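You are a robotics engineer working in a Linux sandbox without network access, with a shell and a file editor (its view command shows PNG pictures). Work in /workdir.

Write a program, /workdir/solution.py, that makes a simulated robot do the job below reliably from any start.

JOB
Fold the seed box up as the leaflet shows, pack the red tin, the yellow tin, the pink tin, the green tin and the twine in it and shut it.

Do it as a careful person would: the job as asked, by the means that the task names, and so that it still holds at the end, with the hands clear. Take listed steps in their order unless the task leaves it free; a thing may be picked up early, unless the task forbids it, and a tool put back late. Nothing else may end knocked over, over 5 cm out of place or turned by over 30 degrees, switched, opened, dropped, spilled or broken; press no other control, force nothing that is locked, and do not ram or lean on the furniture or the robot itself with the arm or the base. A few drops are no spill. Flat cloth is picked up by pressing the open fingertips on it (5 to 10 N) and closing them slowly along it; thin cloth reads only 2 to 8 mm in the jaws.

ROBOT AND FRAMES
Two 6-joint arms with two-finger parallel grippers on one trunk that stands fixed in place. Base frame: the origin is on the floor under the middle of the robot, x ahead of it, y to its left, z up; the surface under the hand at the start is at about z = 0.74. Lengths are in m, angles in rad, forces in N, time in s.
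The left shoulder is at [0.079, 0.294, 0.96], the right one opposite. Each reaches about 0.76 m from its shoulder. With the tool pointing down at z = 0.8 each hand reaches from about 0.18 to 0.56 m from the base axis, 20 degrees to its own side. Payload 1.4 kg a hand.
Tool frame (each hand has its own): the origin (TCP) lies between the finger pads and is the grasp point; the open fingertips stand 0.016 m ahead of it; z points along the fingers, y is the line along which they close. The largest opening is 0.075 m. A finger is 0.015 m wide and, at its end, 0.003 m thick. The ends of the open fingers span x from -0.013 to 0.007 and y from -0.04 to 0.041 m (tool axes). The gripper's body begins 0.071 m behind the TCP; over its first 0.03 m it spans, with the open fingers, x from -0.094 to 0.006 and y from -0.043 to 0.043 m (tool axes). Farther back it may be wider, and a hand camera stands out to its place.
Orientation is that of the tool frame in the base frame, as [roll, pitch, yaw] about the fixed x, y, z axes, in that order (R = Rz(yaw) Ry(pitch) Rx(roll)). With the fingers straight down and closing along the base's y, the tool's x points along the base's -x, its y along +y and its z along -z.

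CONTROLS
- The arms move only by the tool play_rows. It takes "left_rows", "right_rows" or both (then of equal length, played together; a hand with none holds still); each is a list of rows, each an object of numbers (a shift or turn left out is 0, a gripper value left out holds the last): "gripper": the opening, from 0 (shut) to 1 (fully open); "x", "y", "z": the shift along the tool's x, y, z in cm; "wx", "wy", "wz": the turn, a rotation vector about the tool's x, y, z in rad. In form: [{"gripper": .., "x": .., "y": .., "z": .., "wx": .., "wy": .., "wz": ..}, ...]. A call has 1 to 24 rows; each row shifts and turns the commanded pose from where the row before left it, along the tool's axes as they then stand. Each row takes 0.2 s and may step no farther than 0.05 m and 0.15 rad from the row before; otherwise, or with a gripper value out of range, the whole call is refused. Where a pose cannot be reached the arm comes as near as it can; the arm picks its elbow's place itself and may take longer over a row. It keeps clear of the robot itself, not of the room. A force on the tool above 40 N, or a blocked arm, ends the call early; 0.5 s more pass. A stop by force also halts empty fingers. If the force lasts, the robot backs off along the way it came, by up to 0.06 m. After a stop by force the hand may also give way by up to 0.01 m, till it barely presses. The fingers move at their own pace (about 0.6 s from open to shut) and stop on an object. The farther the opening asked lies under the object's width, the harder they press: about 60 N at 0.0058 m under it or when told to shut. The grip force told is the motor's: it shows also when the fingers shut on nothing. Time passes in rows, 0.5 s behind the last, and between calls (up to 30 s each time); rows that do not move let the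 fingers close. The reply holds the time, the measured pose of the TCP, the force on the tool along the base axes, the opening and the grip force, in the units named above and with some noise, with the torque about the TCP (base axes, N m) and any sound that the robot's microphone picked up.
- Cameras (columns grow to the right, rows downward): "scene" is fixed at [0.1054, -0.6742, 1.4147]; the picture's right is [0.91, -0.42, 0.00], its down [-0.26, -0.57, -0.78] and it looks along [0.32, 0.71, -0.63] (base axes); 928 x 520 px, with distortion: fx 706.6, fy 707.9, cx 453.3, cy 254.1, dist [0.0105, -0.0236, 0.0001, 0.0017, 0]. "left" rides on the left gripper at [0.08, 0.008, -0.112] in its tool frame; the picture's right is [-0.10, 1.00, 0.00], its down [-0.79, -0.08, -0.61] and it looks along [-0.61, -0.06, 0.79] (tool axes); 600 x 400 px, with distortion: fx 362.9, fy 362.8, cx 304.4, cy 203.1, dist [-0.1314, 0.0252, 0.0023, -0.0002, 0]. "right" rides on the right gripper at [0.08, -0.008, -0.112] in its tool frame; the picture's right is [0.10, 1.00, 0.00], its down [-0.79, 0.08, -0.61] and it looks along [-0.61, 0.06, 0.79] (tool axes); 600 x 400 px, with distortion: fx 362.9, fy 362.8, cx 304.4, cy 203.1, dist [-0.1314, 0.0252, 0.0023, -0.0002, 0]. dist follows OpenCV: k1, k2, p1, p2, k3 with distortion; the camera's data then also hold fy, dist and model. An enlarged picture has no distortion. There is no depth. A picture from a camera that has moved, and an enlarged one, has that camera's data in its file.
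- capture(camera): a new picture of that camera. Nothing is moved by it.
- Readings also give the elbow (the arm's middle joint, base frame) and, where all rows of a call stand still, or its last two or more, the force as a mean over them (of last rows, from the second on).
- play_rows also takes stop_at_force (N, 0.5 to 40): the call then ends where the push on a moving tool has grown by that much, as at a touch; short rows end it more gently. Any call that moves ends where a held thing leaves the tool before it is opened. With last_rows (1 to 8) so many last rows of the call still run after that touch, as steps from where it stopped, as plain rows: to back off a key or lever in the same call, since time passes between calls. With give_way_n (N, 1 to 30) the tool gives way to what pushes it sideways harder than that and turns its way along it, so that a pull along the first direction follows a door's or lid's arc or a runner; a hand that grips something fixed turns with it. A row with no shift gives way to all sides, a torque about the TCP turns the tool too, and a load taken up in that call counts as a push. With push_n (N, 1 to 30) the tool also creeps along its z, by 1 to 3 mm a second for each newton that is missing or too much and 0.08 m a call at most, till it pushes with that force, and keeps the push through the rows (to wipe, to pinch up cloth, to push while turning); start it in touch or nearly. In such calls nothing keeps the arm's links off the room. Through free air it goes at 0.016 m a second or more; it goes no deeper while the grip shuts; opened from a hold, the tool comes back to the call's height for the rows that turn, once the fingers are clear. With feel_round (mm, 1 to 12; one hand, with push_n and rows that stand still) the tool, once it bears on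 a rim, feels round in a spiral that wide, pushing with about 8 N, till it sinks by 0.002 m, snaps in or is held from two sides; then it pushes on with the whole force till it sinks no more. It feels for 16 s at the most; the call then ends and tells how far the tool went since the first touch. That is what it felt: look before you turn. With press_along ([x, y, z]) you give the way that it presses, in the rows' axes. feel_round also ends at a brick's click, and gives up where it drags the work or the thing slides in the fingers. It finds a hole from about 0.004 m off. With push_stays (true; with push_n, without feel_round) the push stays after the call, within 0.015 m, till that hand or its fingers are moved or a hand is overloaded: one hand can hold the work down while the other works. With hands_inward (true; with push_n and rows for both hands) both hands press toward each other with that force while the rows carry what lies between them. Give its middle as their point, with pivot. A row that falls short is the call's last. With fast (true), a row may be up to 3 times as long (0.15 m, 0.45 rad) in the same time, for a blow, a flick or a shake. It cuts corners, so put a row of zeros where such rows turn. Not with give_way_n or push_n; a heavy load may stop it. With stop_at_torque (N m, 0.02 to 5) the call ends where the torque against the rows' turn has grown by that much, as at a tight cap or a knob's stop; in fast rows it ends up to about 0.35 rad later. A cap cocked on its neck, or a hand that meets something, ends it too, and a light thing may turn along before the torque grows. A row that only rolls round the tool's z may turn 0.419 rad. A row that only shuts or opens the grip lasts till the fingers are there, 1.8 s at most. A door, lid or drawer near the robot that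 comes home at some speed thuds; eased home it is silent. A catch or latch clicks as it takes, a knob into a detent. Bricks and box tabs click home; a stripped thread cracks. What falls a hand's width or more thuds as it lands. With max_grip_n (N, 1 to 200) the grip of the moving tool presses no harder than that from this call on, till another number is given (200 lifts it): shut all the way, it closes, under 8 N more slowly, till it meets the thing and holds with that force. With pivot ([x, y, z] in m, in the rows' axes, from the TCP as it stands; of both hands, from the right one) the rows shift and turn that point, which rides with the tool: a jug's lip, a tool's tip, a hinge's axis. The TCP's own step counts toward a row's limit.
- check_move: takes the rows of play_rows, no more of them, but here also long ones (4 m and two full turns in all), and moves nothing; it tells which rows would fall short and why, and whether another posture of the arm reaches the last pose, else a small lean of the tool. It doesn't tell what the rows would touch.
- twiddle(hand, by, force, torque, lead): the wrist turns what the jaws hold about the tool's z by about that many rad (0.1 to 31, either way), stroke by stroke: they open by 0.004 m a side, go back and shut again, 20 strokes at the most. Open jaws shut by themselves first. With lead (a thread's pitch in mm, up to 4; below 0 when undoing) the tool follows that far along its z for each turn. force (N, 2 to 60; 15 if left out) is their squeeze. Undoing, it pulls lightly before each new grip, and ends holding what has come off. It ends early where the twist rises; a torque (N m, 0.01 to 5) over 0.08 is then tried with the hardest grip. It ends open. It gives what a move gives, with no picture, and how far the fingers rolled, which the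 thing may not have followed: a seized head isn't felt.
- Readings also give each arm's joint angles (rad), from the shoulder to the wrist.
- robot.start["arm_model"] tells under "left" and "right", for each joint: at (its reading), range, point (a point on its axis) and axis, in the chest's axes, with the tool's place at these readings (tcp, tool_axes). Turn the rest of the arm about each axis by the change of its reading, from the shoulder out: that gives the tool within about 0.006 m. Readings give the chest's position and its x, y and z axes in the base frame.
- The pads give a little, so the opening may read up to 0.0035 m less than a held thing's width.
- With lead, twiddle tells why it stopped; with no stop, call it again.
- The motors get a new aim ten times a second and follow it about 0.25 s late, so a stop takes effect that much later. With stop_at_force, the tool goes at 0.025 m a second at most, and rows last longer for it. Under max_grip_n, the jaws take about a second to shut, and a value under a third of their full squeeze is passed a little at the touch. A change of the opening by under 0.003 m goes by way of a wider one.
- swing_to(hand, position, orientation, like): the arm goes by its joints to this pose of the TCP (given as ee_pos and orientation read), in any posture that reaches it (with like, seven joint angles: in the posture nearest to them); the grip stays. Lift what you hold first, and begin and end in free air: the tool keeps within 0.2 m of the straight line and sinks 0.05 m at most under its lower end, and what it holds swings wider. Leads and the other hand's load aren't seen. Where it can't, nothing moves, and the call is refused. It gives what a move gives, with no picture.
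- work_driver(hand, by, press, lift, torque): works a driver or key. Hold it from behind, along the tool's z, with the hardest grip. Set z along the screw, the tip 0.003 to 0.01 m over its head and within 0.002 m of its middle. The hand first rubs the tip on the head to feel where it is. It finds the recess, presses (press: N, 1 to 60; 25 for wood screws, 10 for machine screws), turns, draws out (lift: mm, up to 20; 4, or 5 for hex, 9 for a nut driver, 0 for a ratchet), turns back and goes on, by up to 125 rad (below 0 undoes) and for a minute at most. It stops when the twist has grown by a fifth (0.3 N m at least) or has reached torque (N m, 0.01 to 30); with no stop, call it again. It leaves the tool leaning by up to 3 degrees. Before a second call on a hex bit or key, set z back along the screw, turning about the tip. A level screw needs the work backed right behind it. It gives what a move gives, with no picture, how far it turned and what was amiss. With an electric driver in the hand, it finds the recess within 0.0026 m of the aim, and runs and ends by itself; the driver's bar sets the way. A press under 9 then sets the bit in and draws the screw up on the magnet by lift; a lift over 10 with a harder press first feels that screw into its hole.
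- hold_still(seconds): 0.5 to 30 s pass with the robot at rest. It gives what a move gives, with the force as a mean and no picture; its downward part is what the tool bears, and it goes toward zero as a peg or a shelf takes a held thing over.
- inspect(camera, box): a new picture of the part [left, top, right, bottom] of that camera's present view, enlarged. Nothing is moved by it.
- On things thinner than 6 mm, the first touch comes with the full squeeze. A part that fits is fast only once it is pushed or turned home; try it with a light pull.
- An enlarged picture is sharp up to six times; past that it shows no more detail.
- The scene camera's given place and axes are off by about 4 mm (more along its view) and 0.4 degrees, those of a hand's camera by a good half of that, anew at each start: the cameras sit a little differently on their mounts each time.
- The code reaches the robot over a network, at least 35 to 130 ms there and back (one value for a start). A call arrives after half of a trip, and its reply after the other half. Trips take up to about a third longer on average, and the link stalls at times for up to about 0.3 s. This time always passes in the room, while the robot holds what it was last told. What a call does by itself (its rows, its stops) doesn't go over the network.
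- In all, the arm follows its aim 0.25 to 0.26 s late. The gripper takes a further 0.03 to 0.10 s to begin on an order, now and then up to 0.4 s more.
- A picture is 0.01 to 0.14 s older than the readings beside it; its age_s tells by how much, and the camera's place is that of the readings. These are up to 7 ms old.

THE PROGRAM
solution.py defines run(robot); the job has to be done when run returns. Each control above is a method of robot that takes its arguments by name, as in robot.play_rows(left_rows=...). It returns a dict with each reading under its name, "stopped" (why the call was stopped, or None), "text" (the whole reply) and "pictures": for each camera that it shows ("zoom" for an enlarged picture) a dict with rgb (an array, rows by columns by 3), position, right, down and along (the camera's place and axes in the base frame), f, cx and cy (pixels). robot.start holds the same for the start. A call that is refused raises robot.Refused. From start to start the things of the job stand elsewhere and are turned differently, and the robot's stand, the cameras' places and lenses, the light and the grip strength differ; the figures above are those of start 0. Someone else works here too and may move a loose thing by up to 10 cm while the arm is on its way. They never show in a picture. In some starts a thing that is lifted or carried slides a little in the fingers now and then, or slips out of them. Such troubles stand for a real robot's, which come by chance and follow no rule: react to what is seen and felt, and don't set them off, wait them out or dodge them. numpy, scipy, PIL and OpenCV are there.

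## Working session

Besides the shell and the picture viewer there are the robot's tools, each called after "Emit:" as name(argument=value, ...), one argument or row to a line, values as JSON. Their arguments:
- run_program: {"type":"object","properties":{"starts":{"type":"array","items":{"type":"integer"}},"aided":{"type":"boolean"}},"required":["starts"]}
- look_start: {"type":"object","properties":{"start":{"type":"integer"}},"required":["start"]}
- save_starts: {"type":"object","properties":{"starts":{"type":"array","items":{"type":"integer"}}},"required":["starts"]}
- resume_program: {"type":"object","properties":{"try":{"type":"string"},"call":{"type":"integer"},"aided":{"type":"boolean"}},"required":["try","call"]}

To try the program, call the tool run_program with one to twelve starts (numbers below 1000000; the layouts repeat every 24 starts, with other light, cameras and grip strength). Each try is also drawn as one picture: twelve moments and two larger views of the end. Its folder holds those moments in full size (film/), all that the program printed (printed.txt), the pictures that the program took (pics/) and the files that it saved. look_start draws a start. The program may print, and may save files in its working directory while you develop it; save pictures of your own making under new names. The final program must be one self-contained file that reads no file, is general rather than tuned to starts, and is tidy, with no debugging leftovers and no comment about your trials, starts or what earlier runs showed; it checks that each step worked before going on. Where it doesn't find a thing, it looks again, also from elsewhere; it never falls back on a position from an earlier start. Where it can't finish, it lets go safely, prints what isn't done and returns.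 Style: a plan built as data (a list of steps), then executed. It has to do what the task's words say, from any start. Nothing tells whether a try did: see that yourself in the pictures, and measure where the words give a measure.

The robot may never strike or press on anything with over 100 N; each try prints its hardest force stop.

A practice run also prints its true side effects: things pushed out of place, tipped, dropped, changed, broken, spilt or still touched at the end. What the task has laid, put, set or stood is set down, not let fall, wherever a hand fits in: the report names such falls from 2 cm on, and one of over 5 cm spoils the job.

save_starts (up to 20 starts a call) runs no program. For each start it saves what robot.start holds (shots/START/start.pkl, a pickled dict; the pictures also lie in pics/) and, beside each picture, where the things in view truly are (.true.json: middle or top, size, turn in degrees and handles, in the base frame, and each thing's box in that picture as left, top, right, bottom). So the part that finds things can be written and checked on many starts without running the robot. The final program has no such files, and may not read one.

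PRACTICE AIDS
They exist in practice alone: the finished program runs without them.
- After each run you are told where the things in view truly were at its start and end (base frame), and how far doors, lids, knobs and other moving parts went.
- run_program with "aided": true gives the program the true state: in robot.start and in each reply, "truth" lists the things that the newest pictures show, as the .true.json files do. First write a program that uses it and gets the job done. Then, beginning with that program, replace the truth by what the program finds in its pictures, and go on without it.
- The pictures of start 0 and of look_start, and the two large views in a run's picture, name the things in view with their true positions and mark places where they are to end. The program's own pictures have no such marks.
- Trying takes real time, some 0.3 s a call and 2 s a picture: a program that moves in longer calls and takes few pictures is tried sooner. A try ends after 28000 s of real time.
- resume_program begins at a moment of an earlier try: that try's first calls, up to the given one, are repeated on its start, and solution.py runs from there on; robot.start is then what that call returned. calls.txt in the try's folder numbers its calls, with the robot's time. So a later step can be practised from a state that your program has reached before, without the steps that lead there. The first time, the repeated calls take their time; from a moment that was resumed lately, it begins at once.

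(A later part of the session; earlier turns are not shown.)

```bash
cd /workdir; cat dev/world.py dev/box.py; cat /tmp/fm.py; cat dev/off.py dev/mk dev/fin.py
```

```text
def gap_between_arms(first, second):
    """The room between two arms, less the distance that the robot itself keeps round its links."""
    links = first[1][:, None] > 0.035, second[1] > 0.035
    return np.min(cdist(first[0], second[0]) - first[1][:, None] - second[1] - np.where(links[0] | links[1], 0.05, 0.005))


def make_edges(outline):
    along = np.roll(outline, -1, 0) - outline
    normals = np.c_[along[:, 1], -along[:, 0]] / np.linalg.norm(along, axis=1)[:, None]
    return normals, np.sum(normals * outline, 1)


EDGES = {name: make_edges(panel[3]) for name, panel in PANELS.items()}


def beyond_outline(name, points):
    normals, offsets = EDGES[name]
    return np.max(points[..., :2] @ normals.T - offsets, -1)


CELL = 0.005
GRID = np.stack(np.meshgrid(np.arange(0.1, 0.9, CELL), np.arange(-0.6, 0.7, CELL), [TABLE], indexing='ij'), -1)[:, :, 0]


class World:
    """What is known of the box and of what else stands on the table."""

    def __init__(self):
        self.box = box_frame(0.33, 0.1, 0)
        self.fold = dict.fromkeys(PANELS, 0.0)
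        self.goods, self.packed = {}, {}
        self.clutter, self.depth, self.edge = np.ones((2, 2, 2)), np.zeros((2, 2)), 0.0

    def frames(self, **changes):
        return panel_frames(self.box, {k: np.radians(changes.get(k, a)) for k, a in self.fold.items()})

    def shut(self):
        return self.fold['back'] + self.fold['lid'] > 175

    def feet(self):
        return {**self.goods, **{name: apply(self.box, place) for name, place in self.packed.items()}}

    def gap_to_box(self, shape, frames):
        centres, radii = shape
        gap = 1.0
        for name, F in frames.items():
            local = apply(inverse(F), centres)
            gap = min(gap, np.min(np.hypot(np.maximum(beyond_outline(name, local), 0), local[:, 2]) - radii))
        return gap - CARD / 2

    def gap_to_room(self, shape, picking=False):
        """The room from the robot, the table and the clutter; fingertips that bear on the table need room from its edge."""
        centres, radii = shape
        heights = centres[:, 2] - radii - TABLE
        brink = np.min(centres[heights < 0.006, 0], initial=1) - self.edge - 0.008
        return min(gap_to_robot(shape), heights[FINGER_BALLS:].min(), brink, np.min((self.to_clutter(centres) - radii)[FINGER_BALLS * picking:]))

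    def furnish(self, heights):
        """Works out, for each cell of the air over the table, how far it is from things of these heights."""
        levels = CELL * np.arange(80)
        filled = levels[levels < heights.max()]
        beside = np.dstack([ndi.distance_transform_edt(heights <= level, CELL).astype(np.float32) for level in filled])
        self.clutter = np.dstack([np.hypot(beside, (filled - level).astype(np.float32)).min(2) for level in levels])
        self.depth = ndi.distance_transform_edt(heights > 0) * CELL

    def snagged(self):
        """Whether something lies against the flat flap's edge, or on it."""
        return self.to_clutter(apply(self.box, [(u, -0.3145, 0.002) for u in np.linspace(-0.074, 0.074, 9)])).min() < 0.005

    def room_on_table(self, points):
        """The least distance of these points from the clutter; below zero, how deep they lie in it."""
        cells = (points - GRID[0, 0])[:, :2].T / CELL
        return np.min(self.to_clutter(points) - ndi.map_coordinates(self.depth, cells, order=1, mode='nearest'))

    def to_clutter(self, points):
        return ndi.map_coordinates(self.clutter, np.moveaxis((points - GRID[0, 0]) / CELL, -1, 0), order=1, mode='nearest')


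def resting_joints(hand):
    return np.array([0.7 if hand == 'left' else -0.5, 0.05, 0.05, 1.3, 0.0, 0.0])


class Router:
    """Finds ways through free air for the arms."""

    def __init__(self, hands, world):
        self.hands, self.world = hands, world

    def gap(self, arm, q, frames, other):
        shape = balls(arm, q, arm.width)
        return min(self.world.gap_to_box(shape, frames), self.world.gap_to_room(shape), gap_between_arms(shape, other),
                   np.min(shape[0][:, 2] - shape[1]) - TABLE)

    def way(self, hand, start, end, other_joints):
        """Joint places that lead an arm from start to end, clear of everything; None if none is found."""
        arm, partner = self.hands[hand], self.hands[other_hand(hand)]
        frames, other = self.world.frames(), balls(partner, other_joints, partner.width)
        ends = [(forward(hand, q), self.gap(arm, q, frames, other)) for q in (start, end)]
        if gap_between_arms(balls(arm, end, arm.width), other) < 0:
            return None

        def free(a, b):
            for s in sorted(np.linspace(0, 1, 3 + int(np.abs((b - a) * [3, 3, 3, 2, 2, 1]).max() / 0.08)), key=lambda s: abs(s - 0.5)):
                q = a + s * (b - a)
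                place = forward(hand, q)[:3, 3]
                need = min([0.03] + [gap - 0.002 + 0.15 * np.linalg.norm(place - T[:3, 3]) for T, gap in ends])
                if self.gap(arm, q, frames, other) < need:
                    return False
            return True

        def raised(q, height):
            T = forward(hand, q)
            inward = (SHOULDER[hand] - T[:3, 3]) * [1, 1, 0]
            for share in (0, 0.1, 0.2):
                joints, room = solve_joints(hand, pose(T[:3, :3], T[:3, 3] + height * UP + share * inward))
                if room > 0:
                    return joints
            return q
        if free(start, end):
            return [end]
        lifts = [(raised(start, h), raised(end, h)) for h in (0.04, 0.09, 0.16)]
        for a, b in lifts:
            for places in ([b], [a], [a, b]):
                if all(map(free, [start] + places, places + [end])):
                    return places + [end]
        outs = [a for a, _ in lifts if free(start, a)][-1:]
        ins = [b for _, b in lifts if free(b, end)][-1:]
        chance = np.random.default_rng(0)
        for n in range(80):
            via = (start + end) / 2 + chance.random() * (resting_joints(hand) - (start + end) / 2) + chance.normal(0, 0.3, 6)
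            via = np.clip(via, Q_LOW + 0.2, Q_HIGH - 0.2)
            if solve_joints(hand, forward(hand, via))[1] > 0.1 and self.gap(arm, via, frames, other) > 0.03:
                a, b = (outs if n % 2 else []), (ins if n % 4 < 2 else [])
                if free(([start] + a)[-1], via) and free(via, (b + [end])[0]):
                    return a + [via] + b + [end]
        return None

    def go(self, **targets):
        """Brings hands to poses (None: to rest), one after the other; a hand without a target steps aside if need be."""
        goals = {h: resting_joints(h) if T is None else self.hands[h].joints(T)[0] for h, T in targets.items()}
        moves = list(goals.items())
        rests = [(h, resting_joints(h)) for h in HANDS]
        orders = [moves, moves[::-1]] + [[r] + m for r in rests for m in (moves, moves[::-1])] + [rests + moves, rests[::-1] + moves]
        for order in orders:
            places, legs = {h: self.hands[h].aim for h in HANDS}, []
            for hand, q in order:
                if np.abs(q - places[hand]).max() > 0.01:
                    legs.append((hand, self.way(hand, places[hand], q, places[other_hand(hand)])))
                    places[hand] = q
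                    if legs[-1][1] is None:
                        break
            else:
                for hand, way in legs:
                    self.hands.travel(hand, way)
                return
        raise Trouble('no free way for the arms')
# The blank in its own frame (mm): u across it (far side positive), v toward the front wall, w up.
CARD = 0.003
MID = TABLE + CARD / 2


def mirrored(points):
    return [(-u, v) for u, v in points]


def both_halves(points):
    return points + mirrored(points)[::-1]


def make_panels():
    panels = {
        'floor': (None, (0, 0), (1, 0), both_halves([(96.5, -76.5), (96.5, 76.5)])),
        'front': ('floor', (0, 76.6), (1, 0), both_halves([(97, 76.6), (97, 127.8)])),
        'top': ('front', (0, 127.8), (1, 0), both_halves([(93.5, 127.8), (93.5, 134.2)])),
        'inner': ('top', (0, 134.2), (1, 0), both_halves([(93.5, 134.2), (91.5, 184)])),
        'back': ('floor', (0, -76.6), (-1, 0), both_halves([(97, -127.8), (97, -76.6)])),
        'lid': ('back', (0, -127.8), (-1, 0), both_halves([(92.5, -271), (92.5, -127.8)])),
        'flap': ('lid', (0, -271), (-1, 0), both_halves([(74, -314.5), (86, -271)])),
    }
    ear = [(100, 73.3), (146, 73.3), (146, 114), (137, 132), (100, 132)]
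    wing = [(92.5, -265), (134.5, -249), (134.5, -182), (123, -159), (109, -141.5), (92.5, -133.5)]
    for s, name in ((1, 'far'), (-1, 'near')):
        def put(points, t=1):
            return [(s * u, t * v) for u, v in points][::s * t]
        side = name + ' side'
        panels[side] = ('floor', (96.5 * s, 0), (0, -s), put([(96.5, -73.3), (148, -73.3), (148, 73.3), (96.5, 73.3)]))
        panels[name + ' front ear'] = (side, (0, 73.3), (1, 0), put(ear))
        panels[name + ' back ear'] = (side, (0, -73.3), (-1, 0), put(ear, -1))
        panels[name + ' wing'] = ('lid', (92.5 * s, 0), (0, -s), put(wing))
    return {k: (parent, np.array([*p, 0]) / 1000, np.array([*a, 0.0]), np.array(outline, float) / 1000)
            for k, (parent, p, a, outline) in panels.items()}


PANELS = make_panels()


def panel_frames(T, angles):
    """The place of each panel's flat coordinates, for a box at T with these fold angles (rad)."""
    frames = {}
    for name, (parent, point, axis, _) in PANELS.items():
        if parent is None:
            frames[name] = T
        else:
            R = rot(axis, angles.get(name, 0.0))
            frames[name] = frames[parent] @ pose(R, point - R @ point)
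    return frames


def box_frame(x, y, yaw):
    return pose(rz(yaw), [x, y, MID])


def moved(box, change):
    return box @ box_frame(*change) @ pose(np.eye(3), [0, 0, -MID])


def yaw_of(T):
    return np.arctan2(T[1, 0], T[0, 0])
exec(open('/tmp/ar.py').read().split("if __name__")[0])
def state(J,k):
    f=J.world.fold; f.update(dict.fromkeys(f,0.0))
    for n,(name,a) in {1:('far side',84),3:('near side',84),4:('far front ear',88),5:('near front ear',88),6:('far back ear',88),7:('near back ear',88),10:('near wing',100),12:('far wing',100)}.items():
        if k>n: f[name]=a
    if k==9: f.update(front=50,inner=36)
    if k>9: f.update({'far side':90,'near side':90},front=89,top=88,inner=92)
    if k>14: f.update(back=22,lid=8,flap=62)
def score(J,k):
    global print
    out=[]; print=lambda *a,**k:out.append(' '.join(map(str,a))); probe(J,*STEPS[k]); print=builtins.print
    if 'TROUBLE' in ' '.join(out): return '  --   '
    o=min(out,key=lambda o:float(o.split()[1])); m=re.search(r"(\w)\w+', (-?\d+), (-?\d+), (-?\d+)",o); pitch=int(m[3] if 4<=k<=7 else m[4])
    return f"{1000*float(o.split()[1]):3.0f}{m[1]}{pitch:<3}"
STEPS={1:(Job.side,'far side'),3:(Job.side,'near side'),4:(Job.ear,'far front ear'),5:(Job.ear,'near front ear'),6:(Job.ear,'far back ear'),7:(Job.ear,'near back ear'),8:(Job.front,),9:(Job.roll,),10:(Job.wing,'near wing'),12:(Job.wing,'far wing'),14:(Job.flap,),20:(Job.shut,)}
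if __name__=='__main__':
  J=load('063_start34/ck_1_*'); J.world.clutter=np.ones((2,2,2))
  for h in HANDS: J.hands[h].error*=0
  for k in map(int,sys.argv[1:]):
    state(J,k); print('step',k,STEPS[k][1:],'y=20,90,160,230,300 x yaw -10,0,10')
    for x in {12:(0.3,0.335,0.375,0.42)}.get(k,(0.34,0.375,0.42)):
        row=[]
        for y in (0.02,0.09,0.16,0.23,0.3):
            for yaw in (-10,0,10):
                J.world.box=box_frame(x,y,np.radians(yaw)); row.append(score(J,k))
            row.append('|')
        print(f'{1000*x:.0f}',''.join(row),flush=True)
import os,sys,pickle,glob,builtins
os.makedirs('/tmp/f',exist_ok=True); os.chdir('/tmp/f')
exec(compile(open('/workdir/solution.py').read(),'solution.py','exec'),globals())
print=builtins.print
def load(pattern):
    c=pickle.load(open(sorted(glob.glob('/workdir/runs/'+pattern))[-1],'rb'))
    R=type('R',(),dict(start=c['start'],Refused=Exception)); J=Job(R)
    for h in HANDS: vars(J.hands[h]).update(c['arms'][h])
    vars(J.world).update(c['world']); J.world.clutter=np.asarray(J.world.clutter,np.float32); J.world.depth=ndi.distance_transform_edt(J.world.clutter[...,0]==0)*CELL; return J
#!/bin/bash
cd /workdir/dev; for f in kin cam box mot world flat track goods eyes job plan dbg "$@"; do cat $f.py; echo; echo; done > ../solution.py; python3 -m py_compile ../solution.py
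import re,subprocess
parts=[open(f'/workdir/dev/{f}.py').read().strip('\n') for f in 'kin cam box mot world flat track goods eyes job plan main'.split()]
s='\n\n\n'.join(parts)+'\n'
s='\n'.join(l.rstrip() for l in s.split('\n') if not re.match(r'\s*(if DEV:|rep\(|snap\()',l))
assert not re.search(r'DEV|\brep\(|snap\(|truth|pickle',s)
open('/workdir/solution.py','w').write(s); subprocess.run(['python3','-m','py_compile','/workdir/solution.py']); print(len(s),s.count('\n'))
```

```bash
cd /workdir; cat dev/eyes.py dev/goods.py dev/dbg.py
```

```text
class Moved(Trouble):
    """A thing is not where it was."""


class Eyes:
    """Takes pictures with the hands' cameras and keeps the world up to date from them."""

    def __init__(self, robot, hands, world, router):
        self.robot, self.hands, self.world, self.router = robot, hands, world, router
        self.lenses = {h: View(robot.start['pictures'][h]) for h in HANDS}
        self.mounts = {h: inverse(read_pose(h, robot.start)) @ self.lenses[h].T for h in HANDS}
        self.chance = np.random.default_rng(1)

    def outlook(self, hand, q):
        """What a hand's camera would have in view with the arm's joints at q."""
        arm, view = self.hands[hand], copy.copy(self.lenses[hand])
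        view.posture = hand, q, arm.side.copy(), self.mounts[hand]
        view.T = camera_pose(*view.posture, arm.error)
        view.free = uncovered(view, [balls(a, q if a is arm else a.q, a.width) for a in self.hands.arm.values()])
        return view

    def picture(self, hand):
        reply = self.robot.capture(camera=hand)
        taken = View(reply['pictures'][hand])
        view = self.outlook(hand, solve_joints(hand, taken.T @ inverse(self.mounts[hand]))[0])
        view.rgb = taken.rgb
        if DEV: keep(self, view, reply)
        return view

    def viewpoint(self, hand, target, R, distance):
        """The joints with which the camera has the target in the free, upper half of its picture; None if there is no room."""
        arm, partner = self.hands[hand], self.hands[other_hand(hand)]
        q, reach = arm.joints(pose(R, target - R @ apply(self.mounts[hand], distance * unit([0, -0.25, 1]))))
        if reach > 0.1 and self.router.gap(arm, q, self.world.frames(), balls(partner, partner.q, partner.width)) > 0.025:
            return q
        return None

    def viewpoints(self, hand, target, scatter, distances, count):
        """Viewpoints drawn by chance, half of them with the hand turned much as it is now."""
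        found, draw = [], self.chance.uniform
        for n in range(12 * count):
            R = attitude(draw(-130, 130), draw(-25, 25), draw(-25, 25)) if n % 2 else from_rotvec(draw(-0.6, 0.6, 3)) @ self.hands[hand].T[:3, :3]
            q = self.viewpoint(hand, target + draw(-1, 1, 3) * scatter, R, draw(*distances)) if R[2, 2] < -0.7 else None
            if q is not None and forward(hand, q)[2, 3] > TABLE + 0.5 * distances[0]:
                found.append(q)
            if len(found) == count:
                break
        return found

    def go_to_first(self, hand, choices):
        """Takes the hand to the first of these joint places that a free way leads to, and leaves the other hand alone."""
        for q in choices[:6]:
            way = self.router.way(hand, self.hands[hand].aim, q, self.hands[other_hand(hand)].q)
            if way:
                with suppress(Short):
                    self.hands.travel(hand, way)
                    return True
        return False

    def track(self, hand, unsure, wide, most=3):
        """The fit to as many pictures, each from where it tells most, as it takes to be sure; None if nothing fits."""
        tracker, arm, fit = Tracker(self.world, unsure), self.hands[hand], None
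        for count in range(most):
            if count or wide or most > 1 and tracker.doubts([self.outlook(hand, arm.q)])[0] > 0.03:
                _, panels, corners = tracker.corners(tracker.box, tracker.angles)
                target = corners[panels == panels[-1]].mean(0) * 0.7 + corners[panels == 0].mean(0) * 0.3
                choices = self.viewpoints(hand, target, np.array([0.05, 0.05, 0]), (0.28, 0.36) if wide else (0.17, 0.3), 24)
                costs = tracker.doubts([self.outlook(hand, q) for q in choices]) * [1 + 0.1 * np.abs(q - arm.q).max() for q in choices]
                if not self.go_to_first(hand, [choices[k] for k in np.argsort(costs)]) and count:
                    break
            tracker.add(self.picture(hand))
            fit, lead = tracker.fit(wide and tracker.box is self.world.box)
            if fit.share > 0.65:
                tracker.box, tracker.angles = fit.box, fit.angles
            doubt = tracker.doubts([None])[0]
            if DEV: print(f'  view {count} {"wide" * wide} share {fit.share:.2f} score {fit.score:.0f} lead {lead:.0f} doubt {1000 * doubt:.1f}', {short(n): round(fit.angles[NAMES.index(n)]) for n in unsure})
            if fit.share > 0.8 and lead > 8 and doubt < 0.003 and count >= bool(unsure):
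                break
        return fit if fit.share > 0.72 and fit.score > 0 and doubt < 0.008 else None

    def accept(self, fit):
        change = inverse(self.world.box) @ fit.box
        self.world.box, self.world.fold = fit.box, dict(zip(NAMES, fit.angles))
        if DEV: report_look(self)
        if np.linalg.norm(change[:2, 3]) > 0.015 or abs(yaw_of(change)) > 0.1:
            raise Moved('the box has shifted')

    def look(self, hand, expected=None, back=True):
        """Finds the box's place, and the angles of the panels that are expected to have changed."""
        arm, unsure = self.hands[hand], list(expected or ())
        self.world.fold.update(expected or {})
        home, fits = arm.aim - PLAY * arm.side, []
        for wide in (False, True, True):
            fits += filter(None, [self.track(hand, unsure, wide)])
            if any(fit.share > 0.8 for fit in fits):
                break
            carriers = CARRIES[:, [NAMES.index(name) for name in unsure]].any(1)
            unsure = [name for name in np.array(NAMES)[carriers] if name not in ('floor', 'top')]
        if not fits:
            raise Trouble('the box does not look as expected')
        self.accept(max(fits, key=lambda fit: fit.share))
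        if back and np.abs(arm.aim - home).max() > 0.02 and not self.go_to_first(hand, [home]):
            raise Trouble('no free way back to the work')

    def first_look(self, hand, x, y, yaw):
        """The flat blank's place as one picture from above shows it, or None."""
        self.router.go(**{hand: at_tip(attitude(yaw, -12), [x, y, 0.97]), other_hand(hand): None})
        return locate_blank(self.picture(hand))

    def spread_viewpoints(self, hand, count):
        """Views of the blank in postures as unlike each other as the arm allows."""
        found, draw = [], self.chance.uniform
        for _ in range(600):
            target = apply(self.world.box, [draw(-0.06, 0.06), draw(-0.2, 0.1), 0])
            q = self.viewpoint(hand, target, attitude(draw(-130, 130), draw(-25, 20), draw(-25, 25)), draw(0.22, 0.3))
            if q is not None and forward(hand, q)[2, 3] > TABLE + 0.13 and solve_joints(hand, forward(hand, q))[1] > 0.17:
                found.append(q)
        chosen = found[:1]
        while len(chosen) < min(count, len(found)):
            chosen.append(max(found, key=lambda q: min(np.linalg.norm((q - c) * [2, 2, 2, 1.5, 1.5, 0.6]) for c in chosen)))
        return sorted(chosen, key=lambda q: q[5])

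    def overview(self, hand, x, y, turn=0):
        """A picture of a place of the table from high above, or None where the hand cannot get there."""
        bearing = np.degrees(np.arctan2(y - SHOULDER[hand][1], x - SHOULDER[hand][0])) + turn
        choices = [self.viewpoint(hand, np.array([x, y, TABLE]), attitude(bearing, pitch), distance)
                   for distance, pitch in product((0.34, 0.3, 0.26), (-10, 0, 10, 20, 30, 45))]
        if self.go_to_first(hand, [q for q in choices if q is not None and forward(hand, q)[2, 3] > TABLE + 0.14]):
            return self.picture(hand)
        return None

    def learn_errors(self, views):
        """Fits the blank's place and the arms' errors to the pictures, beginning with where each hand by itself sees the blank."""
        places = {}
        for hand in HANDS:
            found = list(islice(filter(None, (locate_blank(view) for view in views if view.posture[0] == hand)), 3))
            places[hand] = box_frame(*np.median(found, 0)) if len(found) == 3 else self.world.box
        for least in (2, 5):
            shots = [(view.posture, *placed) for view in views for placed in [place_camera(view, places[view.posture[0]])] if placed]
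            if min(sum(shot[0][0] == hand for shot in shots) for hand in HANDS) < least:
                raise Trouble('too few pictures show the flat box')
            errors, self.world.box = calibrate(shots, self.world.box)
            places = dict.fromkeys(HANDS, self.world.box)
            for view in views:
                view.T = camera_pose(*view.posture, errors[view.posture[0]])
        for hand in HANDS:
            self.hands[hand].error = errors[hand]

    def map_table(self, views):
        """Finds the goods, the table's edge and whatever else stands on the table."""
        world = self.world
        for name in GOODS:
            sightings = list(filter(None, [spot(view, name, (0.6, 0.03, SHELF), 0.36) for view in views[9:]]))
            world.goods[name] = max(sightings, key=lambda s: s[1])[0] if sightings else self.search(name)
        bare = bare_table(views, world.box)
        world.edge = table_edge(bare, world.box)
        heights = clutter_heights(bare | (GRID[..., 0] < max(world.edge + 0.015, 0.2)), np.array(list(world.goods.values())))
        world.furnish(heights)
        if world.snagged():
            towed = np.all(np.abs(apply(inverse(world.box), GRID)[..., :2] - [0, -0.3]) < [0.11, 0.025], -1)
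            world.furnish(np.maximum(heights, 0.01 * towed))

    def survey(self):
        """Finds the flat blank, learns from pictures of it how the arms differ from their readings, and maps the table."""
        for place in (('left', 0.28, 0.1, 0), ('right', 0.28, -0.05, 0), ('left', 0.3, 0.25, 0), ('left', 0.35, 0.1, -60), ('right', 0.35, 0, 60)):
            first = self.first_look(*place)
            if first:
                break
        else:
            raise Trouble('the flat box was not found')
        self.world.box = box_frame(*first)
        views, around = [], {'left': ((0.66, 0.05), (0.66, 0.28), (0.45, 0.45)), 'right': ((0.66, 0.0), (0.64, -0.2), (0.42, -0.3))}
        for hand in HANDS[::-1]:
            self.router.go(**{other_hand(hand): None})
            views += [self.picture(hand) for q in self.spread_viewpoints(hand, 9) if self.go_to_first(hand, [q])]
            views += filter(None, [self.overview(hand, *spot) for spot in around[hand]])
        last = self.first_look(*place)
        if not last or np.any(np.abs(np.subtract(last, first)) > [0.005, 0.005, 0.03]):
            raise Moved('the flat box has shifted')
        self.learn_errors(views)
        self.map_table(views)
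        if DEV: report_survey(self, self.world.edge)

    def sight(self, hand, name, foot, bearing):
        """Where a thing stands, by a close look at the place where it should be, or else by a search."""
        choices = [self.viewpoint(hand, foot + 0.02 * UP, attitude(bearing, pitch), distance)
                   for pitch, distance in product((8, 18, 28), (0.21, 0.25, 0.3))]
        seen = self.go_to_first(hand, [q for q in choices if q is not None]) and spot(self.picture(hand), name, foot, 0.03)
        if DEV: report_good(self, name, seen or None)
        return seen[0] if seen else self.search(name, foot)

    def search(self, name, around=None):
        """Looks for a thing from above: where it was, then all over the table."""
        box = self.world.box[:2, 3]
        places = [(0.6, 0.15), (0.6, -0.1), box, (0.45, 0.3), (0.45, -0.2), (0.25, 0.2), (0.25, -0.1), (0.7, 0.3), (0.7, -0.2)]
        for n, (x, y) in enumerate(([] if around is None else [around[:2]] * 3) + places):
            hand = 'right' if y < 0 else 'left'
            self.router.go(**{other_hand(hand): None})
            view = self.overview(hand, x, y, (0, 35, -35)[n % 3])
            seen = view and spot(view, name, (x, y, SHELF), 0.3)
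            if seen:
                return seen[0]
        raise Trouble(f'the {name} was not found')
# The things to pack, in their order: height (m), width (m), and the colour of a tin's lid against its white label.
GOODS = {'red tin': (0.02, 0.043, (0.9, -0.12)), 'yellow tin': (0.02, 0.043, (0.14, -0.89)), 'pink tin': (0.02, 0.043, (0.4, 0.18)),
         'green tin': (0.02, 0.043, (-0.39, -0.63)), 'twine': (0.022, 0.04, None)}
SHELF = TABLE + 0.005


def ring_mean(image, inner, outer):
    radius = np.hypot(*np.meshgrid(*[np.arange(-outer, outer + 1)] * 2))
    ring = ((radius >= inner) & (radius <= outer + 0.3)).astype(np.float32)
    return cv2.filter2D(image, -1, ring / ring.sum(), borderType=cv2.BORDER_CONSTANT)


def ring_spread(image, inner, outer):
    spread = np.maximum(ring_mean(image ** 2, inner, outer) - ring_mean(image, inner, outer) ** 2, 0)
    return np.sqrt(spread.reshape(*image.shape[:2], -1).sum(2))


def in_sight(view, points):
    """Whether the picture shows these points from above, clear of the robot's own hands."""
    sight = apply(inverse(view.T), points)
    distance = np.linalg.norm(sight, axis=-1)
    free = sample(view, view.free.astype(np.float32), points) > 0.99
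    return free & (sight[..., 2] > 0.6 * distance) & (view.T[2, 3] - points[..., 2] > 0.35 * distance)


def spot(view, name, centre, reach):
    """The middle of a thing's foot and how clearly its top shows, searched within reach (m) of a place; or None."""
    height, _, tint = GOODS[name]
    x, y = np.meshgrid(*[np.arange(c - reach - 0.025, c + reach + 0.025, 0.001) for c in centre[:2]], indexing='ij')
    points = np.dstack([x, y, 0 * x + centre[2] + height])
    seen = in_sight(view, points[::5, ::5])
    if seen.sum() < 40:
        return None
    rows, columns = (np.flatnonzero(seen.any(axis)) for axis in (1, 0))
    points = points[5 * rows[0]:5 * rows[-1] + 5, 5 * columns[0]:5 * columns[-1] + 5]
    log = sample(view, np.log(view.rgb.astype(np.float32) + 4), points)
    colour, light = log[..., ::2] - log[..., 1:2], log.mean(2)
    if tint:
        label, size = ring_mean(colour, 0, 12), np.linalg.norm(tint)
        contrast = (ring_mean(colour, 16, 19) - label) / size
        along, aside = contrast @ unit(tint), np.abs(contrast @ (unit(tint)[::-1] * [1, -1]))
        score = along - aside - (ring_spread(colour, 16, 19) + ring_spread(colour, 0, 12)) / size
        score *= (aside < 0.35 * along) & (np.linalg.norm(label, axis=2) < 0.35)
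    else:
        darkest = cv2.erode(cv2.blur(light, (2, 2)), (np.abs(np.hypot(*np.mgrid[-9:10, -9:10]) - 8) < 1).astype(np.uint8))
        score = 2 * (darkest - ring_mean(light, 0, 2)) - 3 * ring_spread(light, 6, 16) - 5 * ring_spread(colour, 6, 16)
        score *= (ring_mean(colour, 6, 16) @ [1, -1] > 0.5) & (ring_spread(light, 6, 16) < 0.14) & (ring_spread(light, 22, 25) > 0.05)
    score = cv2.GaussianBlur((score * (ring_mean(in_sight(view, points).astype(np.float32), 0, 19) > 0.97)).astype(np.float32), (5, 5), 1)
    i, j = np.unravel_index(score.argmax(), score.shape)
    if score[i, j] < 0.2:
        return None
    near = np.s_[max(i - 3, 0):i + 4, max(j - 3, 0):j + 4]
    weight = np.maximum(score[near] - 0.8 * score[i, j], 0).ravel()
    return np.average(points[near].reshape(-1, 3), 0, weight) - height * UP, score[i, j]


def bare_table(views, box):
    """The cells of the table that some picture shows in the colour of wood or card."""
    floor = apply(box, np.stack(np.meshgrid(np.linspace(-0.08, 0.08, 9), np.linspace(-0.26, 0.1, 19), [0.0]), -1)[:, :, 0])
    bare = np.zeros(GRID.shape[:2], bool)
    for hand in HANDS:
        own = [view for view in views if view.posture[0] == hand]
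        logs = [np.log(cv2.blur(view.rgb.astype(np.float32), (3, 3)) + 4) for view in own]
        card = np.median(np.concatenate([sample(view, log[..., ::2] - log[..., 1:2], floor)[in_sight(view, floor)] for view, log in zip(own, logs)]), 0)
        for view, log in zip(own, logs):
            like = np.all(np.abs(log[..., ::2] - log[..., 1:2] - card - [-0.03, 0.04]) < [0.08, 0.13], 2)
            if like.mean() > 0.02:
                like &= log.mean(2) > np.percentile(log.mean(2)[like], 75) - 0.7
                bare |= (sample(view, cv2.erode(like.astype(np.float32), np.ones((3, 3))), GRID) > 0.9) & in_sight(view, GRID)
    parts = ndi.label(ndi.binary_opening(ndi.binary_closing(np.pad(bare, 4, 'edge'), np.ones((3, 3))), np.ones((4, 4))))[0][4:-4, 4:-4]
    return parts == np.bincount(parts[parts > 0]).argmax()


def table_edge(bare, box):
    """How far ahead of the robot the table begins, by its nearest bare cells beside the blank."""
    nearest = GRID[bare.argmax(0), np.arange(bare.shape[1])][bare.any(0)]
    beside = np.min([beyond_outline(name, apply(inverse(box), nearest)) for name in PANELS], 0) > 0.015
    return np.percentile(nearest[beside, 0], 20)


def clutter_heights(bare, feet):
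    """How high things may stand where the table is not bare: low round the goods, tall behind them, where the leaflet is."""
    depth = ndi.distance_transform_edt(~bare) * CELL
    distance = cdist(GRID.reshape(-1, 3)[:, :2], feet[:, :2])
    nearest, away = feet[distance.argmin(1)].reshape(GRID.shape), distance.min(1).reshape(bare.shape)
    behind = (GRID[..., 0] > nearest[..., 0] + 0.05) & (np.abs(GRID[..., 1] - np.median(feet[:, 1])) < 0.3)
    heights = np.where(behind, np.minimum(0.01 + 2.7 * depth, 0.28), np.minimum(0.03 + depth, 0.1)) * ~bare
    return np.where(away < 0.025, 0.027, np.where(away < 0.062, 0.012 * ~bare, heights))
import pickle, time, builtins, os, glob, traceback
TRIES=6; DEV=True
_LOG=open('log.txt','w')
def print(*a,**k): builtins.print(*a,file=_LOG,flush=True)
np.set_printoptions(precision=1, suppress=True, linewidth=200)
TNAMES={'left side':'far side','right side':'near side','left front ear':'far front ear','left back ear':'far back ear','right front ear':'near front ear','right back ear':'near back ear','front wall':'front','wall top':'top','inner wall':'inner','back wall':'back','lid':'lid','lid flap':'flap','left lid wing':'far wing','right lid wing':'near wing'}
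short=lambda n:n if ' ' not in n else ''.join(w[0] for w in n.split()).upper()
LAST={}; GAUGE=[np.eye(4)]
def true_folds(r): return {TNAMES[t['name'][9:]]:t['now'] for t in r.get('truth') or [] if t['name'].startswith('seed box') and t['name'][9:] in TNAMES}
def true_box(r):
    b={t['name']:t for t in r.get('truth') or []}.get('seed box')
    return None if b is None else box_frame(b['centre'][0],b['centre'][1],np.radians(b['yaw']-180))
def tr(r):
    out=[]; T={t['name']:t for t in r.get('truth') or []}; b=T.get('seed box')
    if b:
        s=f"box {b['centre'][0]*1000:.0f} {b['centre'][1]*1000:.0f} {b['yaw']%360-180:.0f}"+(f" tilt {b['tilt']}" if b['tilt'] else '')
        if LAST.get('box')!=s: out.append(s); LAST['box']=s
    for n,a in true_folds(r).items():
        if abs(LAST.get(n,0)-a)>1.0: out.append(f"{short(n)}={a:.0f}"); LAST[n]=a
    for n in GOODS:
        if n in T:
            c=np.array(T[n]['centre'])*1000
            if n in LAST and np.abs(c-LAST[n]).max()>2.5: out.append(f"{n.split()[0]} {c.round().astype(int)}"+(f" tilt {T[n]['tilt']}" if T[n]['tilt']>3 else '')); LAST[n]=c
            LAST.setdefault(n,c)
    return ' '.join(out)
def rep(J,h,label=''):
    H=J.hands; B=J.world.box; a=H[h]; t=apply(inverse(B)@a.T,a.point)*1000; g=apply(inverse(B)@a.goal,a.point)*1000
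    f=lambda v:' '.join(f'{x:.0f}' for x in v).replace('-0 ','0 ')
    print(f"[{H.reading['time_s']:.0f}]{label} {h[0].upper()} {f(t)} e {f(t-g)} w{a.width*1000:.1f}/{H.reading[h+'_finger_force']:.0f} n {f(B[:3,:3].T@a.needed())} |",tr(H.reading),*[l for l in H.reading['text'].split('\n') if 'click' in l or 'thud' in l])
def keep(E,view,reply):
    E.reply=reply; v=copy.copy(view); n=len(glob.glob('v*.pkl'))
    pickle.dump(dict(view=vars(v),box=E.world.box,fold=dict(E.world.fold),true_box=true_box(reply),true_fold=true_folds(reply),truth=reply.get('truth'),time=E.hands.reading['time_s'],errors={h:E.hands[h].error for h in HANDS}),open(f'v{n:03}.pkl','wb'))
def report_survey(E,n):
    b=true_box(E.reply)
    if b is not None: GAUGE[0]=E.world.box@inverse(b); e=inverse(b)@E.world.box; print('survey',n,'shots; gauge',(1000*e[:2,3]).round(1),np.degrees(yaw_of(e)).round(1),tr(E.reply))
def report_look(E):
    r=E.reply; b=true_box(r); s=''
    if b is not None: e=inverse(GAUGE[0]@b)@E.world.box; s=f'err {1000*e[0,3]:.0f} {1000*e[1,3]:.0f} {np.degrees(yaw_of(e)):.0f}'
    print(f"look v{len(glob.glob('v*.pkl'))-1}",s,*[f'{short(n)}:{E.world.fold[n]:.0f}/{a:.0f}' for n,a in true_folds(r).items() if abs(E.world.fold[n]-a)>3.5],'|',tr(r))
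def report_good(E,name,seen):
    t={t['name']:t for t in E.reply.get('truth') or []}.get(name)
    print(f"good v{len(glob.glob('v*.pkl'))-1}",name,seen and round(float(seen[1]),2),t and seen and (1000*(seen[0]-apply(GAUGE[0],t['centre']))[:2]).round(),'|',tr(E.reply))
def snap(J,r=0.22,c=(0,0,0.03)):
    v=SCENE[0]; p=apply(J.world.box,c); u=v.project(p); k=r*v.f[0]/np.linalg.norm(p-v.T[:3,3])
    try: J.robot.inspect(camera='scene',box=[int(max(0,u[0]-k)),int(max(0,u[1]-k*.56)),int(min(927,u[0]+k)),int(min(519,u[1]+k*.56))])
    except Exception: pass
SCENE=[]
class Counted:
    def __init__(s,robot,n=0): s.r=robot; s.n=n; s.start=robot.start; s.Refused=robot.Refused
    def __getattr__(s,k):
        def f(**a): s.n+=1; return getattr(s.r,k)(**a)
        return f
def dev_run(robot,plan,until=99):
    here=os.path.basename(os.getcwd()); st=here.split('start')[-1]; first=0; t=robot.start['time_s']; R=Counted(robot)
    if t>0:
        def key(p): return abs(float(p.split('_')[-1][:-4])-t)
        best=min(sorted(glob.glob(f'/workdir/runs/*_start{st}/ck_*.pkl'))[::-1],key=key); c=pickle.load(open(best,'rb')); print('resume',best,t)
        R.start=c['start']; R.n=c['n']; J=Job(R); first=c['step']; GAUGE[0]=c['gauge']
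        for h in HANDS: vars(J.hands[h]).update(c['arms'][h])
        vars(J.world).update(c['world']); J.world.clutter=J.world.clutter.astype(np.float32); vars(J).update(c['job']); J.hands.take(robot.start)
    else: J=Job(R)
    SCENE.append(View(R.start['pictures']['scene']))
    for k,(title,step,*args) in enumerate(plan):
        if k<first or k>=until: continue
        print('==',k,title); t0=time.process_time(); fails=0; attempt=0
        while fails<TRIES:
            try:
                J.setbacks=attempt; attempt+=1
                if attempt>1: J.recover()
                step(J,*args); break
            except (Trouble,robot.Refused) as e:
                fails+=0.5 if isinstance(e,Moved) else 1; print('TROUBLE',traceback.extract_tb(e.__traceback__)[1:4].__repr__().replace('FrameSummary file ','').replace(os.getcwd(),'').replace('solution.py, line ','').replace('/','')[-120:],str(e)[:200],'|',tr(J.hands.reading)); snap(J)
            except Exception: print('TROUBLE',traceback.format_exc()[-700:]); return
        else: print('GIVEN UP'); return
        J.hands.take(R.hold_still(seconds=0.5))
        job={k:v for k,v in vars(J).items() if k not in('robot','hands','world','router','eyes','hold')}
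        pickle.dump(dict(start=R.start,n=R.n,step=k+1,gauge=GAUGE[0],arms={h:vars(J.hands[h]) for h in HANDS},world={**vars(J.world),'clutter':J.world.clutter.astype(np.float16)},job=job),open(f"ck_{k+1}_{J.hands.reading['time_s']}.pkl",'wb'))
        print(f"-- call {R.n} t {J.hands.reading['time_s']:.0f} cpu {time.process_time()-t0:.0f}")
    if until>len(plan): J.router.go(left=None,right=None); snap(J,0.16); print('DONE')
```

```bash
cd /workdir; cat dev/mot.py dev/kin.py
```

```text
DOWN = np.diag([-1.0, 1.0, -1.0])
OPEN = 0.075
FRICTION = np.array([4.5, 13.5, 8.0, 4.5, 7.5, 7.5]) / 1000
STIFFNESS = np.array([80.0, 80.0, 80.0, 10.0, 10.0, 10.0])
PLAY = 0.0022
# An arm's errors: joint zeros, shift and tilt of its mount, shift and turn of its camera.
ERROR_SPREAD = np.array([0.035] * 6 + [0.01, 0.005, 0.004] + [0.01] * 2 + [0.0015] * 3 + [0.004] * 3)


class Trouble(Exception):
    """A step has not worked."""


class Short(Trouble):
    """The robot has not gone all the way, for its own sake."""


def attitude(yaw, pitch=0.0, roll=0.0):
    """Fingers down, pitched away from the camera, rolled along the closing line, then turned (degrees)."""
    y, p, r = np.radians([yaw, pitch, roll])
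    return rz(y) @ rx(r) @ ry(-p) @ DOWN


def at_tip(R, tip):
    return pose(R, np.asarray(tip) - R @ TIP)


def between(A, B, s):
    R = A[:3, :3] @ from_rotvec(s * rotvec(A[:3, :3].T @ B[:3, :3]))
    return at_tip(R, (1 - s) * apply(A, TIP) + s * apply(B, TIP))


def as_row(step):
    return dict(zip(('x', 'y', 'z', 'wx', 'wy', 'wz'), map(float, np.r_[100 * step[:3, 3], rotvec(step[:3, :3])])))


def read_pose(hand, reading):
    return pose(Rot.from_euler('xyz', reading[hand + '_orientation']).as_matrix(), reading[hand + '_ee_pos'])


def mount(hand, error):
    R = from_rotvec([error[9], error[10], 0.0])
    return pose(R, SHOULDER[hand] - R @ SHOULDER[hand] + error[6:9])


def wrist_sag(hand, q):
    points, axes, T = chain(hand, q)
    torque = np.sum(np.cross(apply(T, [-0.035, 0, -0.11]) - points, [0, 0, -9.0]) * axes, 1)
    return np.tanh(torque / 0.05) * [0, 0, 0, 0.004, 0.002, 0.004]


def true_pose(hand, q, side, error):
    return mount(hand, error) @ forward(hand, q + error[:6] + wrist_sag(hand, q) - PLAY * side)


def make_hand():
    """Balls (x, y, z, radius; tool frame, m) that cover the hand's body, and those of a finger from its pad outward."""
    body = [(x, y, -72, 15) for x in (-80, -56, -32, -8) for y in (-32, -11, 11, 32)]
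    body += [(-44, 0, z, 33) for z in (-100, -130, -160)] + [(x, 0, -123, 11) for x in range(0, 70, 16)] + [(86, 0, -121, 22)]
    levels = ((13.5, -7, 2.5), (6, -14, 3), (-3, -22, 4), (-13, -31, 6), (-24, -42, 8), (-37, -56, 11), (-52, -90, 12))
    finger = [(x, r, z, r) for z, edge, r in levels for x in np.linspace(6 - r, edge + r, 4)]
    return np.array(body) / 1000, np.array(finger) / 1000


BODY, FINGER = make_hand()
FINGER_BALLS = 2 * len(FINGER)


def balls(arm, q, width, as_read=False):
    """Centres and radii of balls that cover an arm: fingers first, then the hand's body, then the links."""
    error = 0 * arm.error if as_read else arm.error
    points, _, T = chain(arm.hand, q + error[:6])
    finger = FINGER + [0, width / 2, 0, 0]
    hand = np.vstack([finger, finger * [1, -1, 1, 1], BODY])
    links = [points[k] + s * (points[k + 1] - points[k]) for k in (1, 2) for s in np.linspace(0.2, 1, 5)] + [points[4]]
    centres = np.vstack([apply(T, hand[:, :3]), links])
    return apply(mount(arm.hand, error), centres), np.r_[hand[:, 3], [0.05] * 5 + [0.044] * 5 + [0.04]]


def gap_to_robot(shape):
    """The room between an arm and the plate and columns that the arms stand on, less the distance that the robot keeps."""
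    centres, radii = shape
    plate = np.hypot(np.maximum(centres[:, 0] - 0.16, 0), np.maximum(centres[:, 2] - 0.85, 0)) - radii - 0.008
    columns = cdist(centres[:, :2], [place[:2] for place in SHOULDER.values()]).min(1) - radii - 0.07
    return min(plate.min(), columns[:FINGER_BALLS + len(BODY)].min())


class Key:
    """Where a hand is to be: tool pose, opening (m), and the force (N, base axes) that a point of it is to push with."""

    def __init__(self, T, grip=None, push=(0, 0, 0), point=TIP, speed=0.15, by_joints=False, rest=0):
        self.T, self.grip, self.push, self.point = T, grip, np.array(push, float), np.array(point, float)
        self.speed, self.by_joints, self.rest = speed, by_joints, rest


class Arm:
    def __init__(self, hand, reading):
        self.hand = hand
        self.error = np.zeros(17)
        self.side, self.bias, self.push = np.zeros(6), np.zeros(6), np.zeros(3)
        self.point, self.in_doubt, self.daring = TIP, False, 1.0
        self.sent = read_pose(hand, reading)
        self.read(reading)
        self.aim = self.q.copy()
        self.grip = self.width

    def read(self, reading):
        self.q = solve_joints(self.hand, read_pose(self.hand, reading))[0]
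        self.width = reading[self.hand + '_gripper_width']
        self.force = np.array(reading.get(self.hand + '_mean force', reading[self.hand + '_contact_force']))

    def restart(self, reading):
        self.sent, self.aim, self.push, self.bias = read_pose(self.hand, reading), self.q.copy(), np.zeros(3), np.zeros(6)

    @property
    def T(self):
        return true_pose(self.hand, self.q, self.side, self.error)

    @property
    def tip(self):
        return apply(self.T, TIP)

    @property
    def goal(self):
        return true_pose(self.hand, self.aim, self.side, self.error)

    def needed(self):
        """The push that would bring the fingertips to their goal against what holds them now."""
        J = jacobian(self.hand, self.q, self.point)[:3]
        return self.push + np.linalg.solve(J / STIFFNESS @ J.T, apply(self.goal, self.point) - apply(self.T, self.point))

    def joints(self, T):
        q, room = solve_joints(self.hand, inverse(mount(self.hand, self.error)) @ T)
        q = q - self.error[:6]
        return q - wrist_sag(self.hand, q), min(room + 0.03, np.min(q - Q_LOW), np.min(Q_HIGH - q))

    def share(self, q, push, point, width):
        """How much of a push the soft joints can give before the arm counts as blocked or as aimed at the robot itself."""
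        J = jacobian(self.hand, q, point)
        lead = J[:3].T @ push / STIFFNESS
        share = 1 / max(1, max(np.abs(lead).max() / 0.2, np.linalg.norm(J[:3] @ lead) / 0.107, np.linalg.norm(J[3:] @ lead) / 0.35) / self.daring)
        while share * np.linalg.norm(push) > 3 and gap_to_robot(balls(self, q + share * lead, width, as_read=True)) < 0.003:
            share *= 0.93
        return share

    def row(self, q, push, grip):
        """The row that leads the joints to q, allowing for their friction and for the push."""
        self.side = np.clip(self.side + (q - self.aim - PLAY * self.side) / 0.004, -1, 1)
        self.aim, self.push = q + PLAY * self.side, push * self.share(q, push, self.point, self.width)
        lead = jacobian(self.hand, q, self.point)[:3].T @ self.push / STIFFNESS
        command = np.clip(self.aim + FRICTION * self.side + self.bias + lead, Q_LOW + 0.005, Q_HIGH - 0.005)
        T = forward(self.hand, command)
        step = inverse(self.sent) @ T
        shift, turn = step[:3, 3], rotvec(step[:3, :3])
        share = min(1.0, 0.0495 / max(np.linalg.norm(shift), 1e-9), 0.149 / max(np.linalg.norm(turn), 1e-9))
        step = pose(from_rotvec(turn * share), shift * share)
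        self.sent, row = self.sent @ step, as_row(step)
        if grip is not None and abs(grip - self.grip) > 1e-6:
            self.grip = grip
            row['gripper'] = float(np.clip(grip / OPEN, 0, 1))
        return row, {name: getattr(self, name) for name in ('sent', 'aim', 'side', 'push', 'point', 'grip')}


class Hands:
    def __init__(self, robot):
        self.robot = robot
        self.reading, self.heard = robot.start, ''
        self.arm = {h: Arm(h, robot.start) for h in HANDS}

    def __getitem__(self, hand):
        return self.arm[hand]

    def take(self, reply):
        self.reading = reply
        self.heard += ''.join(line for line in reply['text'].split('\n') if line.startswith('heard'))
        for arm in self.arm.values():
            arm.read(reply)

    def play(self, rows, loose=False, **options):
        """Plays rows; where they end early, the arms' commands are set back to what was played.

        With loose, card that slides out from between the fingers is no reason to end."""
        while any(rows.values()):
            reply = self.robot.play_rows(**{h + '_rows': [row for row, _ in r[:24]] for h, r in rows.items()}, **options)
            self.take(reply)
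            played, trouble = 24, reply['stopped'] or ''.join(line for line in reply['text'].split('\n') if 'short by' in line)
            if trouble:
                last = re.search(r'row (\d+)', trouble)
                played = int(last[1]) if last else 1
                for hand, part in rows.items():
                    vars(self[hand]).update(part[:played][-1][1], in_doubt=True)
                if not reply['stopped']:
                    raise Short(trouble)
                if not (loose and 'held thing' in trouble):
                    for hand, arm in self.arm.items():
                        arm.restart(reply)
                        arm.daring = max(0.7, arm.daring - 0.07 * ('blocked' in trouble and hand in trouble))
                    raise Trouble(trouble)
                self.resume(reply)
            rows = {h: r[played:] for h, r in rows.items()}

    def resume(self, reply):
        """Gives both arms back the commands that a stop has taken from them."""
        rows = {}
        for hand, arm in self.arm.items():
            poses = [between(read_pose(hand, reply), arm.sent, s) for s in np.linspace(0, 1, 5)]
            rows[hand] = [(as_row(inverse(A) @ B), {}) for A, B in zip(poses, poses[1:])]
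        if DEV: print('RESUMED')
        self.play(rows, loose=True)

    def move(self, paths, **options):
        """Leads each hand through its keys; the hands pass their n-th keys together."""
        for hand, path in paths.items():
            if min(self[hand].joints(key.T)[1] for key in path) < -0.01:
                raise Trouble(f'a pose is out of the {hand} arm\'s reach')
        rows = {h: [] for h in paths}
        for n in range(max(map(len, paths.values()))):
            keys = {h: path[min(n, len(path) - 1)] for h, path in paths.items()}
            legs = {h: self.leg(self[h], key) for h, key in keys.items()}
            count = max(c for c, _ in legs.values())
            rest = max(key.rest for key in keys.values())
            for h, key in keys.items():
                arm, grip, push, point = self[h], self[h].grip, self[h].push, self[h].point
                for k in range(count + rest):
                    s = min(1.0, (k + 1) / count)
                    width = None if key.grip is None else grip + s * (key.grip - grip)
                    if width is not None and s < 1 and min(abs(width - arm.grip), abs(width - key.grip)) < 0.0035:
                        width = None
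                    arm.point = point + s * (key.point - point)
                    rows[h].append(arm.row(legs[h][1](s), push + s * (key.push - push), width))
        self.play(rows, **options)

    def travel(self, hand, way):
        arm = self[hand]
        arm.bias = np.zeros(6)
        self.move({hand: [Key(true_pose(hand, q, 0, arm.error), speed=0.2, by_joints=True) for q in way]})
        if arm.in_doubt:
            arm.sent, arm.in_doubt = forward(hand, arm.q + FRICTION * arm.side), False
            self.move({hand: [Key(arm.goal, rest=1)]})

    @staticmethod
    def leg(arm, key):
        A, start = arm.goal, arm.aim - PLAY * arm.side
        end = arm.joints(key.T)[0]

        def joints(s):
            return start + s * (end - start) if key.by_joints else arm.joints(between(A, key.T, s))[0]
        poses = [forward(arm.hand, joints(s)) for s in np.linspace(0, 1, 5)]
        way = 4 * max(np.linalg.norm(P[:3, 3] - Q[:3, 3]) for P, Q in zip(poses, poses[1:]))
        turn = 4 * max(np.linalg.norm(rotvec(P[:3, :3].T @ Q[:3, :3])) for P, Q in zip(poses, poses[1:]))
        return max(1, int(np.ceil(max(way / min(0.2 * key.speed, 0.042), turn / min(1.6 * key.speed, 0.13)) - 0.05))), joints

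    def settle(self, hands, within=0.0012, tries=3):
        """Works off what the joints' friction has left of the way; only for hands that touch nothing."""
        for _ in range(tries):
            rows = {}
            for arm in map(self.arm.get, hands):
                if np.linalg.norm(apply(arm.goal, TIP) - arm.tip) > within:
                    miss, side = arm.aim - arm.q, arm.side.copy()
                    turned = (miss * side < 0) & (np.abs(miss) > 0.003)
                    arm.bias = np.clip(arm.bias + np.where(turned, 0.6, 1.0) * miss, -0.03, 0.03)
                    target = arm.aim - PLAY * side
                    arm.side = np.where(turned, np.sign(miss), side)
                    arm.aim = target + PLAY * arm.side
                    rows[arm.hand] = [arm.row(target, arm.push, None)]
            if not rows:
                break
            self.play(rows)
"""Folds the seed box, packs the four tins and the twine in it and shuts it.

The job is the list PLAN near the end of this file. Before it stand, in this order: the arms' kinematics, the cameras,
the model of the blank, the motion of the soft arms, the room round them, the finding of the box and the goods in
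pictures, and the steps of the job. Each step looks at its result and raises Trouble if it has not worked.
"""
import copy
import re
from collections import namedtuple
from contextlib import suppress
from functools import partial
from itertools import islice, product

import cv2
import numpy as np
from scipy import ndimage as ndi
from scipy.optimize import least_squares
from scipy.spatial.distance import cdist
from scipy.spatial.transform import Rotation as Rot

HANDS = ('left', 'right')
TABLE = 0.74
UP = np.array([0.0, 0.0, 1.0])
TIP = np.array([0.0, 0.0, 0.016])


def other_hand(hand):
    return HANDS[hand == 'left']


def batches(rows, size):
    return [rows[first:first + size] for first in range(0, len(rows), size)]


def unit(v):
    v = np.asarray(v, float)
    return v / np.linalg.norm(v)


def rot(axis, angle):
    x, y, z = axis
    k = np.array([[0, -z, y], [z, 0, -x], [-y, x, 0.0]])
    return np.eye(3) + np.sin(angle) * k + (1 - np.cos(angle)) * k @ k


def rx(a):
    c, s = np.cos(a), np.sin(a)
    return np.array([[1, 0, 0], [0, c, -s], [0, s, c]])


def ry(a):
    c, s = np.cos(a), np.sin(a)
    return np.array([[c, 0, s], [0, 1, 0], [-s, 0, c]])


def rz(a):
    c, s = np.cos(a), np.sin(a)
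    return np.array([[c, -s, 0], [s, c, 0], [0, 0, 1]])


def rotvec(R):
    return Rot.from_matrix(R).as_rotvec()


def from_rotvec(w):
    a = np.linalg.norm(w)
    return np.eye(3) if a < 1e-12 else rot(np.asarray(w) / a, a)


def pose(R, p):
    T = np.eye(4)
    T[:3, :3], T[:3, 3] = R, p
    return T


def inverse(T):
    return pose(T[:3, :3].T, -T[:3, :3].T @ T[:3, 3])


def apply(T, p):
    return np.asarray(p) @ T[:3, :3].T + T[:3, 3]


SHOULDER = {'left': np.array([0.06, 0.3, 0.96]), 'right': np.array([0.06, -0.3, 0.96])}
UPPER, FORE, WRIST = 0.264, np.array([0.245, 0.0, 0.06]), 0.074
HAND = np.array([0.1663, 0.0, -0.044])
Q_LOW = np.array([-2.58, -1.536, -1.536, -1.536, -1.536, -2.059])
Q_HIGH = np.array([2.58, 2.059, 1.483, 1.536, 1.536, 2.059])


def chain(hand, q):
    R0 = rz(q[0])
    p1 = SHOULDER[hand] + R0[:, 0] * 0.02
    R1 = R0 @ ry(q[1])
    p2 = p1 + R1[:, 2] * UPPER
    R2 = R1 @ ry(q[2])
    p3 = p2 + R2 @ FORE
    R3 = R2 @ ry(q[3])
    p4 = p3 + R3[:, 0] * WRIST
    R4 = R3 @ rz(q[4])
    R5 = R4 @ rx(q[5])
    points = np.array([SHOULDER[hand], p1, p2, p3, p4, p4])
    axes = np.array([UP, R0[:, 1], R0[:, 1], R0[:, 1], R3[:, 2], R4[:, 0]])
    return points, axes, pose(R5 @ ry(np.pi / 2), p4 + R5 @ HAND)


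def forward(hand, q):
    return chain(hand, q)[2]


def jacobian(hand, q, tool_point=np.zeros(3)):
    points, axes, T = chain(hand, q)
    return np.vstack([np.cross(axes, apply(T, tool_point) - points).T, axes.T])


def solve_joints(hand, T):
    R5 = T[:3, :3] @ ry(-np.pi / 2)
    w = T[:3, 3] - R5 @ HAND - SHOULDER[hand]
    q0 = np.arctan2(w[1], w[0])
    M = rz(-q0) @ R5
    pitch = np.arctan2(-M[2, 0], M[0, 0])
    q4 = np.arcsin(np.clip(M[1, 0], -1, 1))
    N = rz(-q4) @ ry(-pitch) @ M
    r = np.hypot(w[0], w[1]) - 0.02 - WRIST * np.cos(pitch)
    z = w[2] + WRIST * np.sin(pitch)
    fore = np.hypot(FORE[0], FORE[2])
    c = (r * r + z * z - UPPER ** 2 - fore ** 2) / (2 * UPPER * fore)
    bend = np.arccos(np.clip(c, -1, 1))
    q1 = np.arctan2(r, z) - np.arctan2(fore * np.sin(bend), UPPER + fore * np.cos(bend))
    q2 = bend - np.arctan2(FORE[0], FORE[2])
    q = np.array([q0, q1, q2, pitch - q1 - q2, q4, np.arctan2(N[2, 1], N[1, 1])])
    room = min(np.min(q - Q_LOW), np.min(Q_HIGH - q), 8 * (UPPER + fore - np.hypot(r, z)) - 0.05)
    return q, room
```

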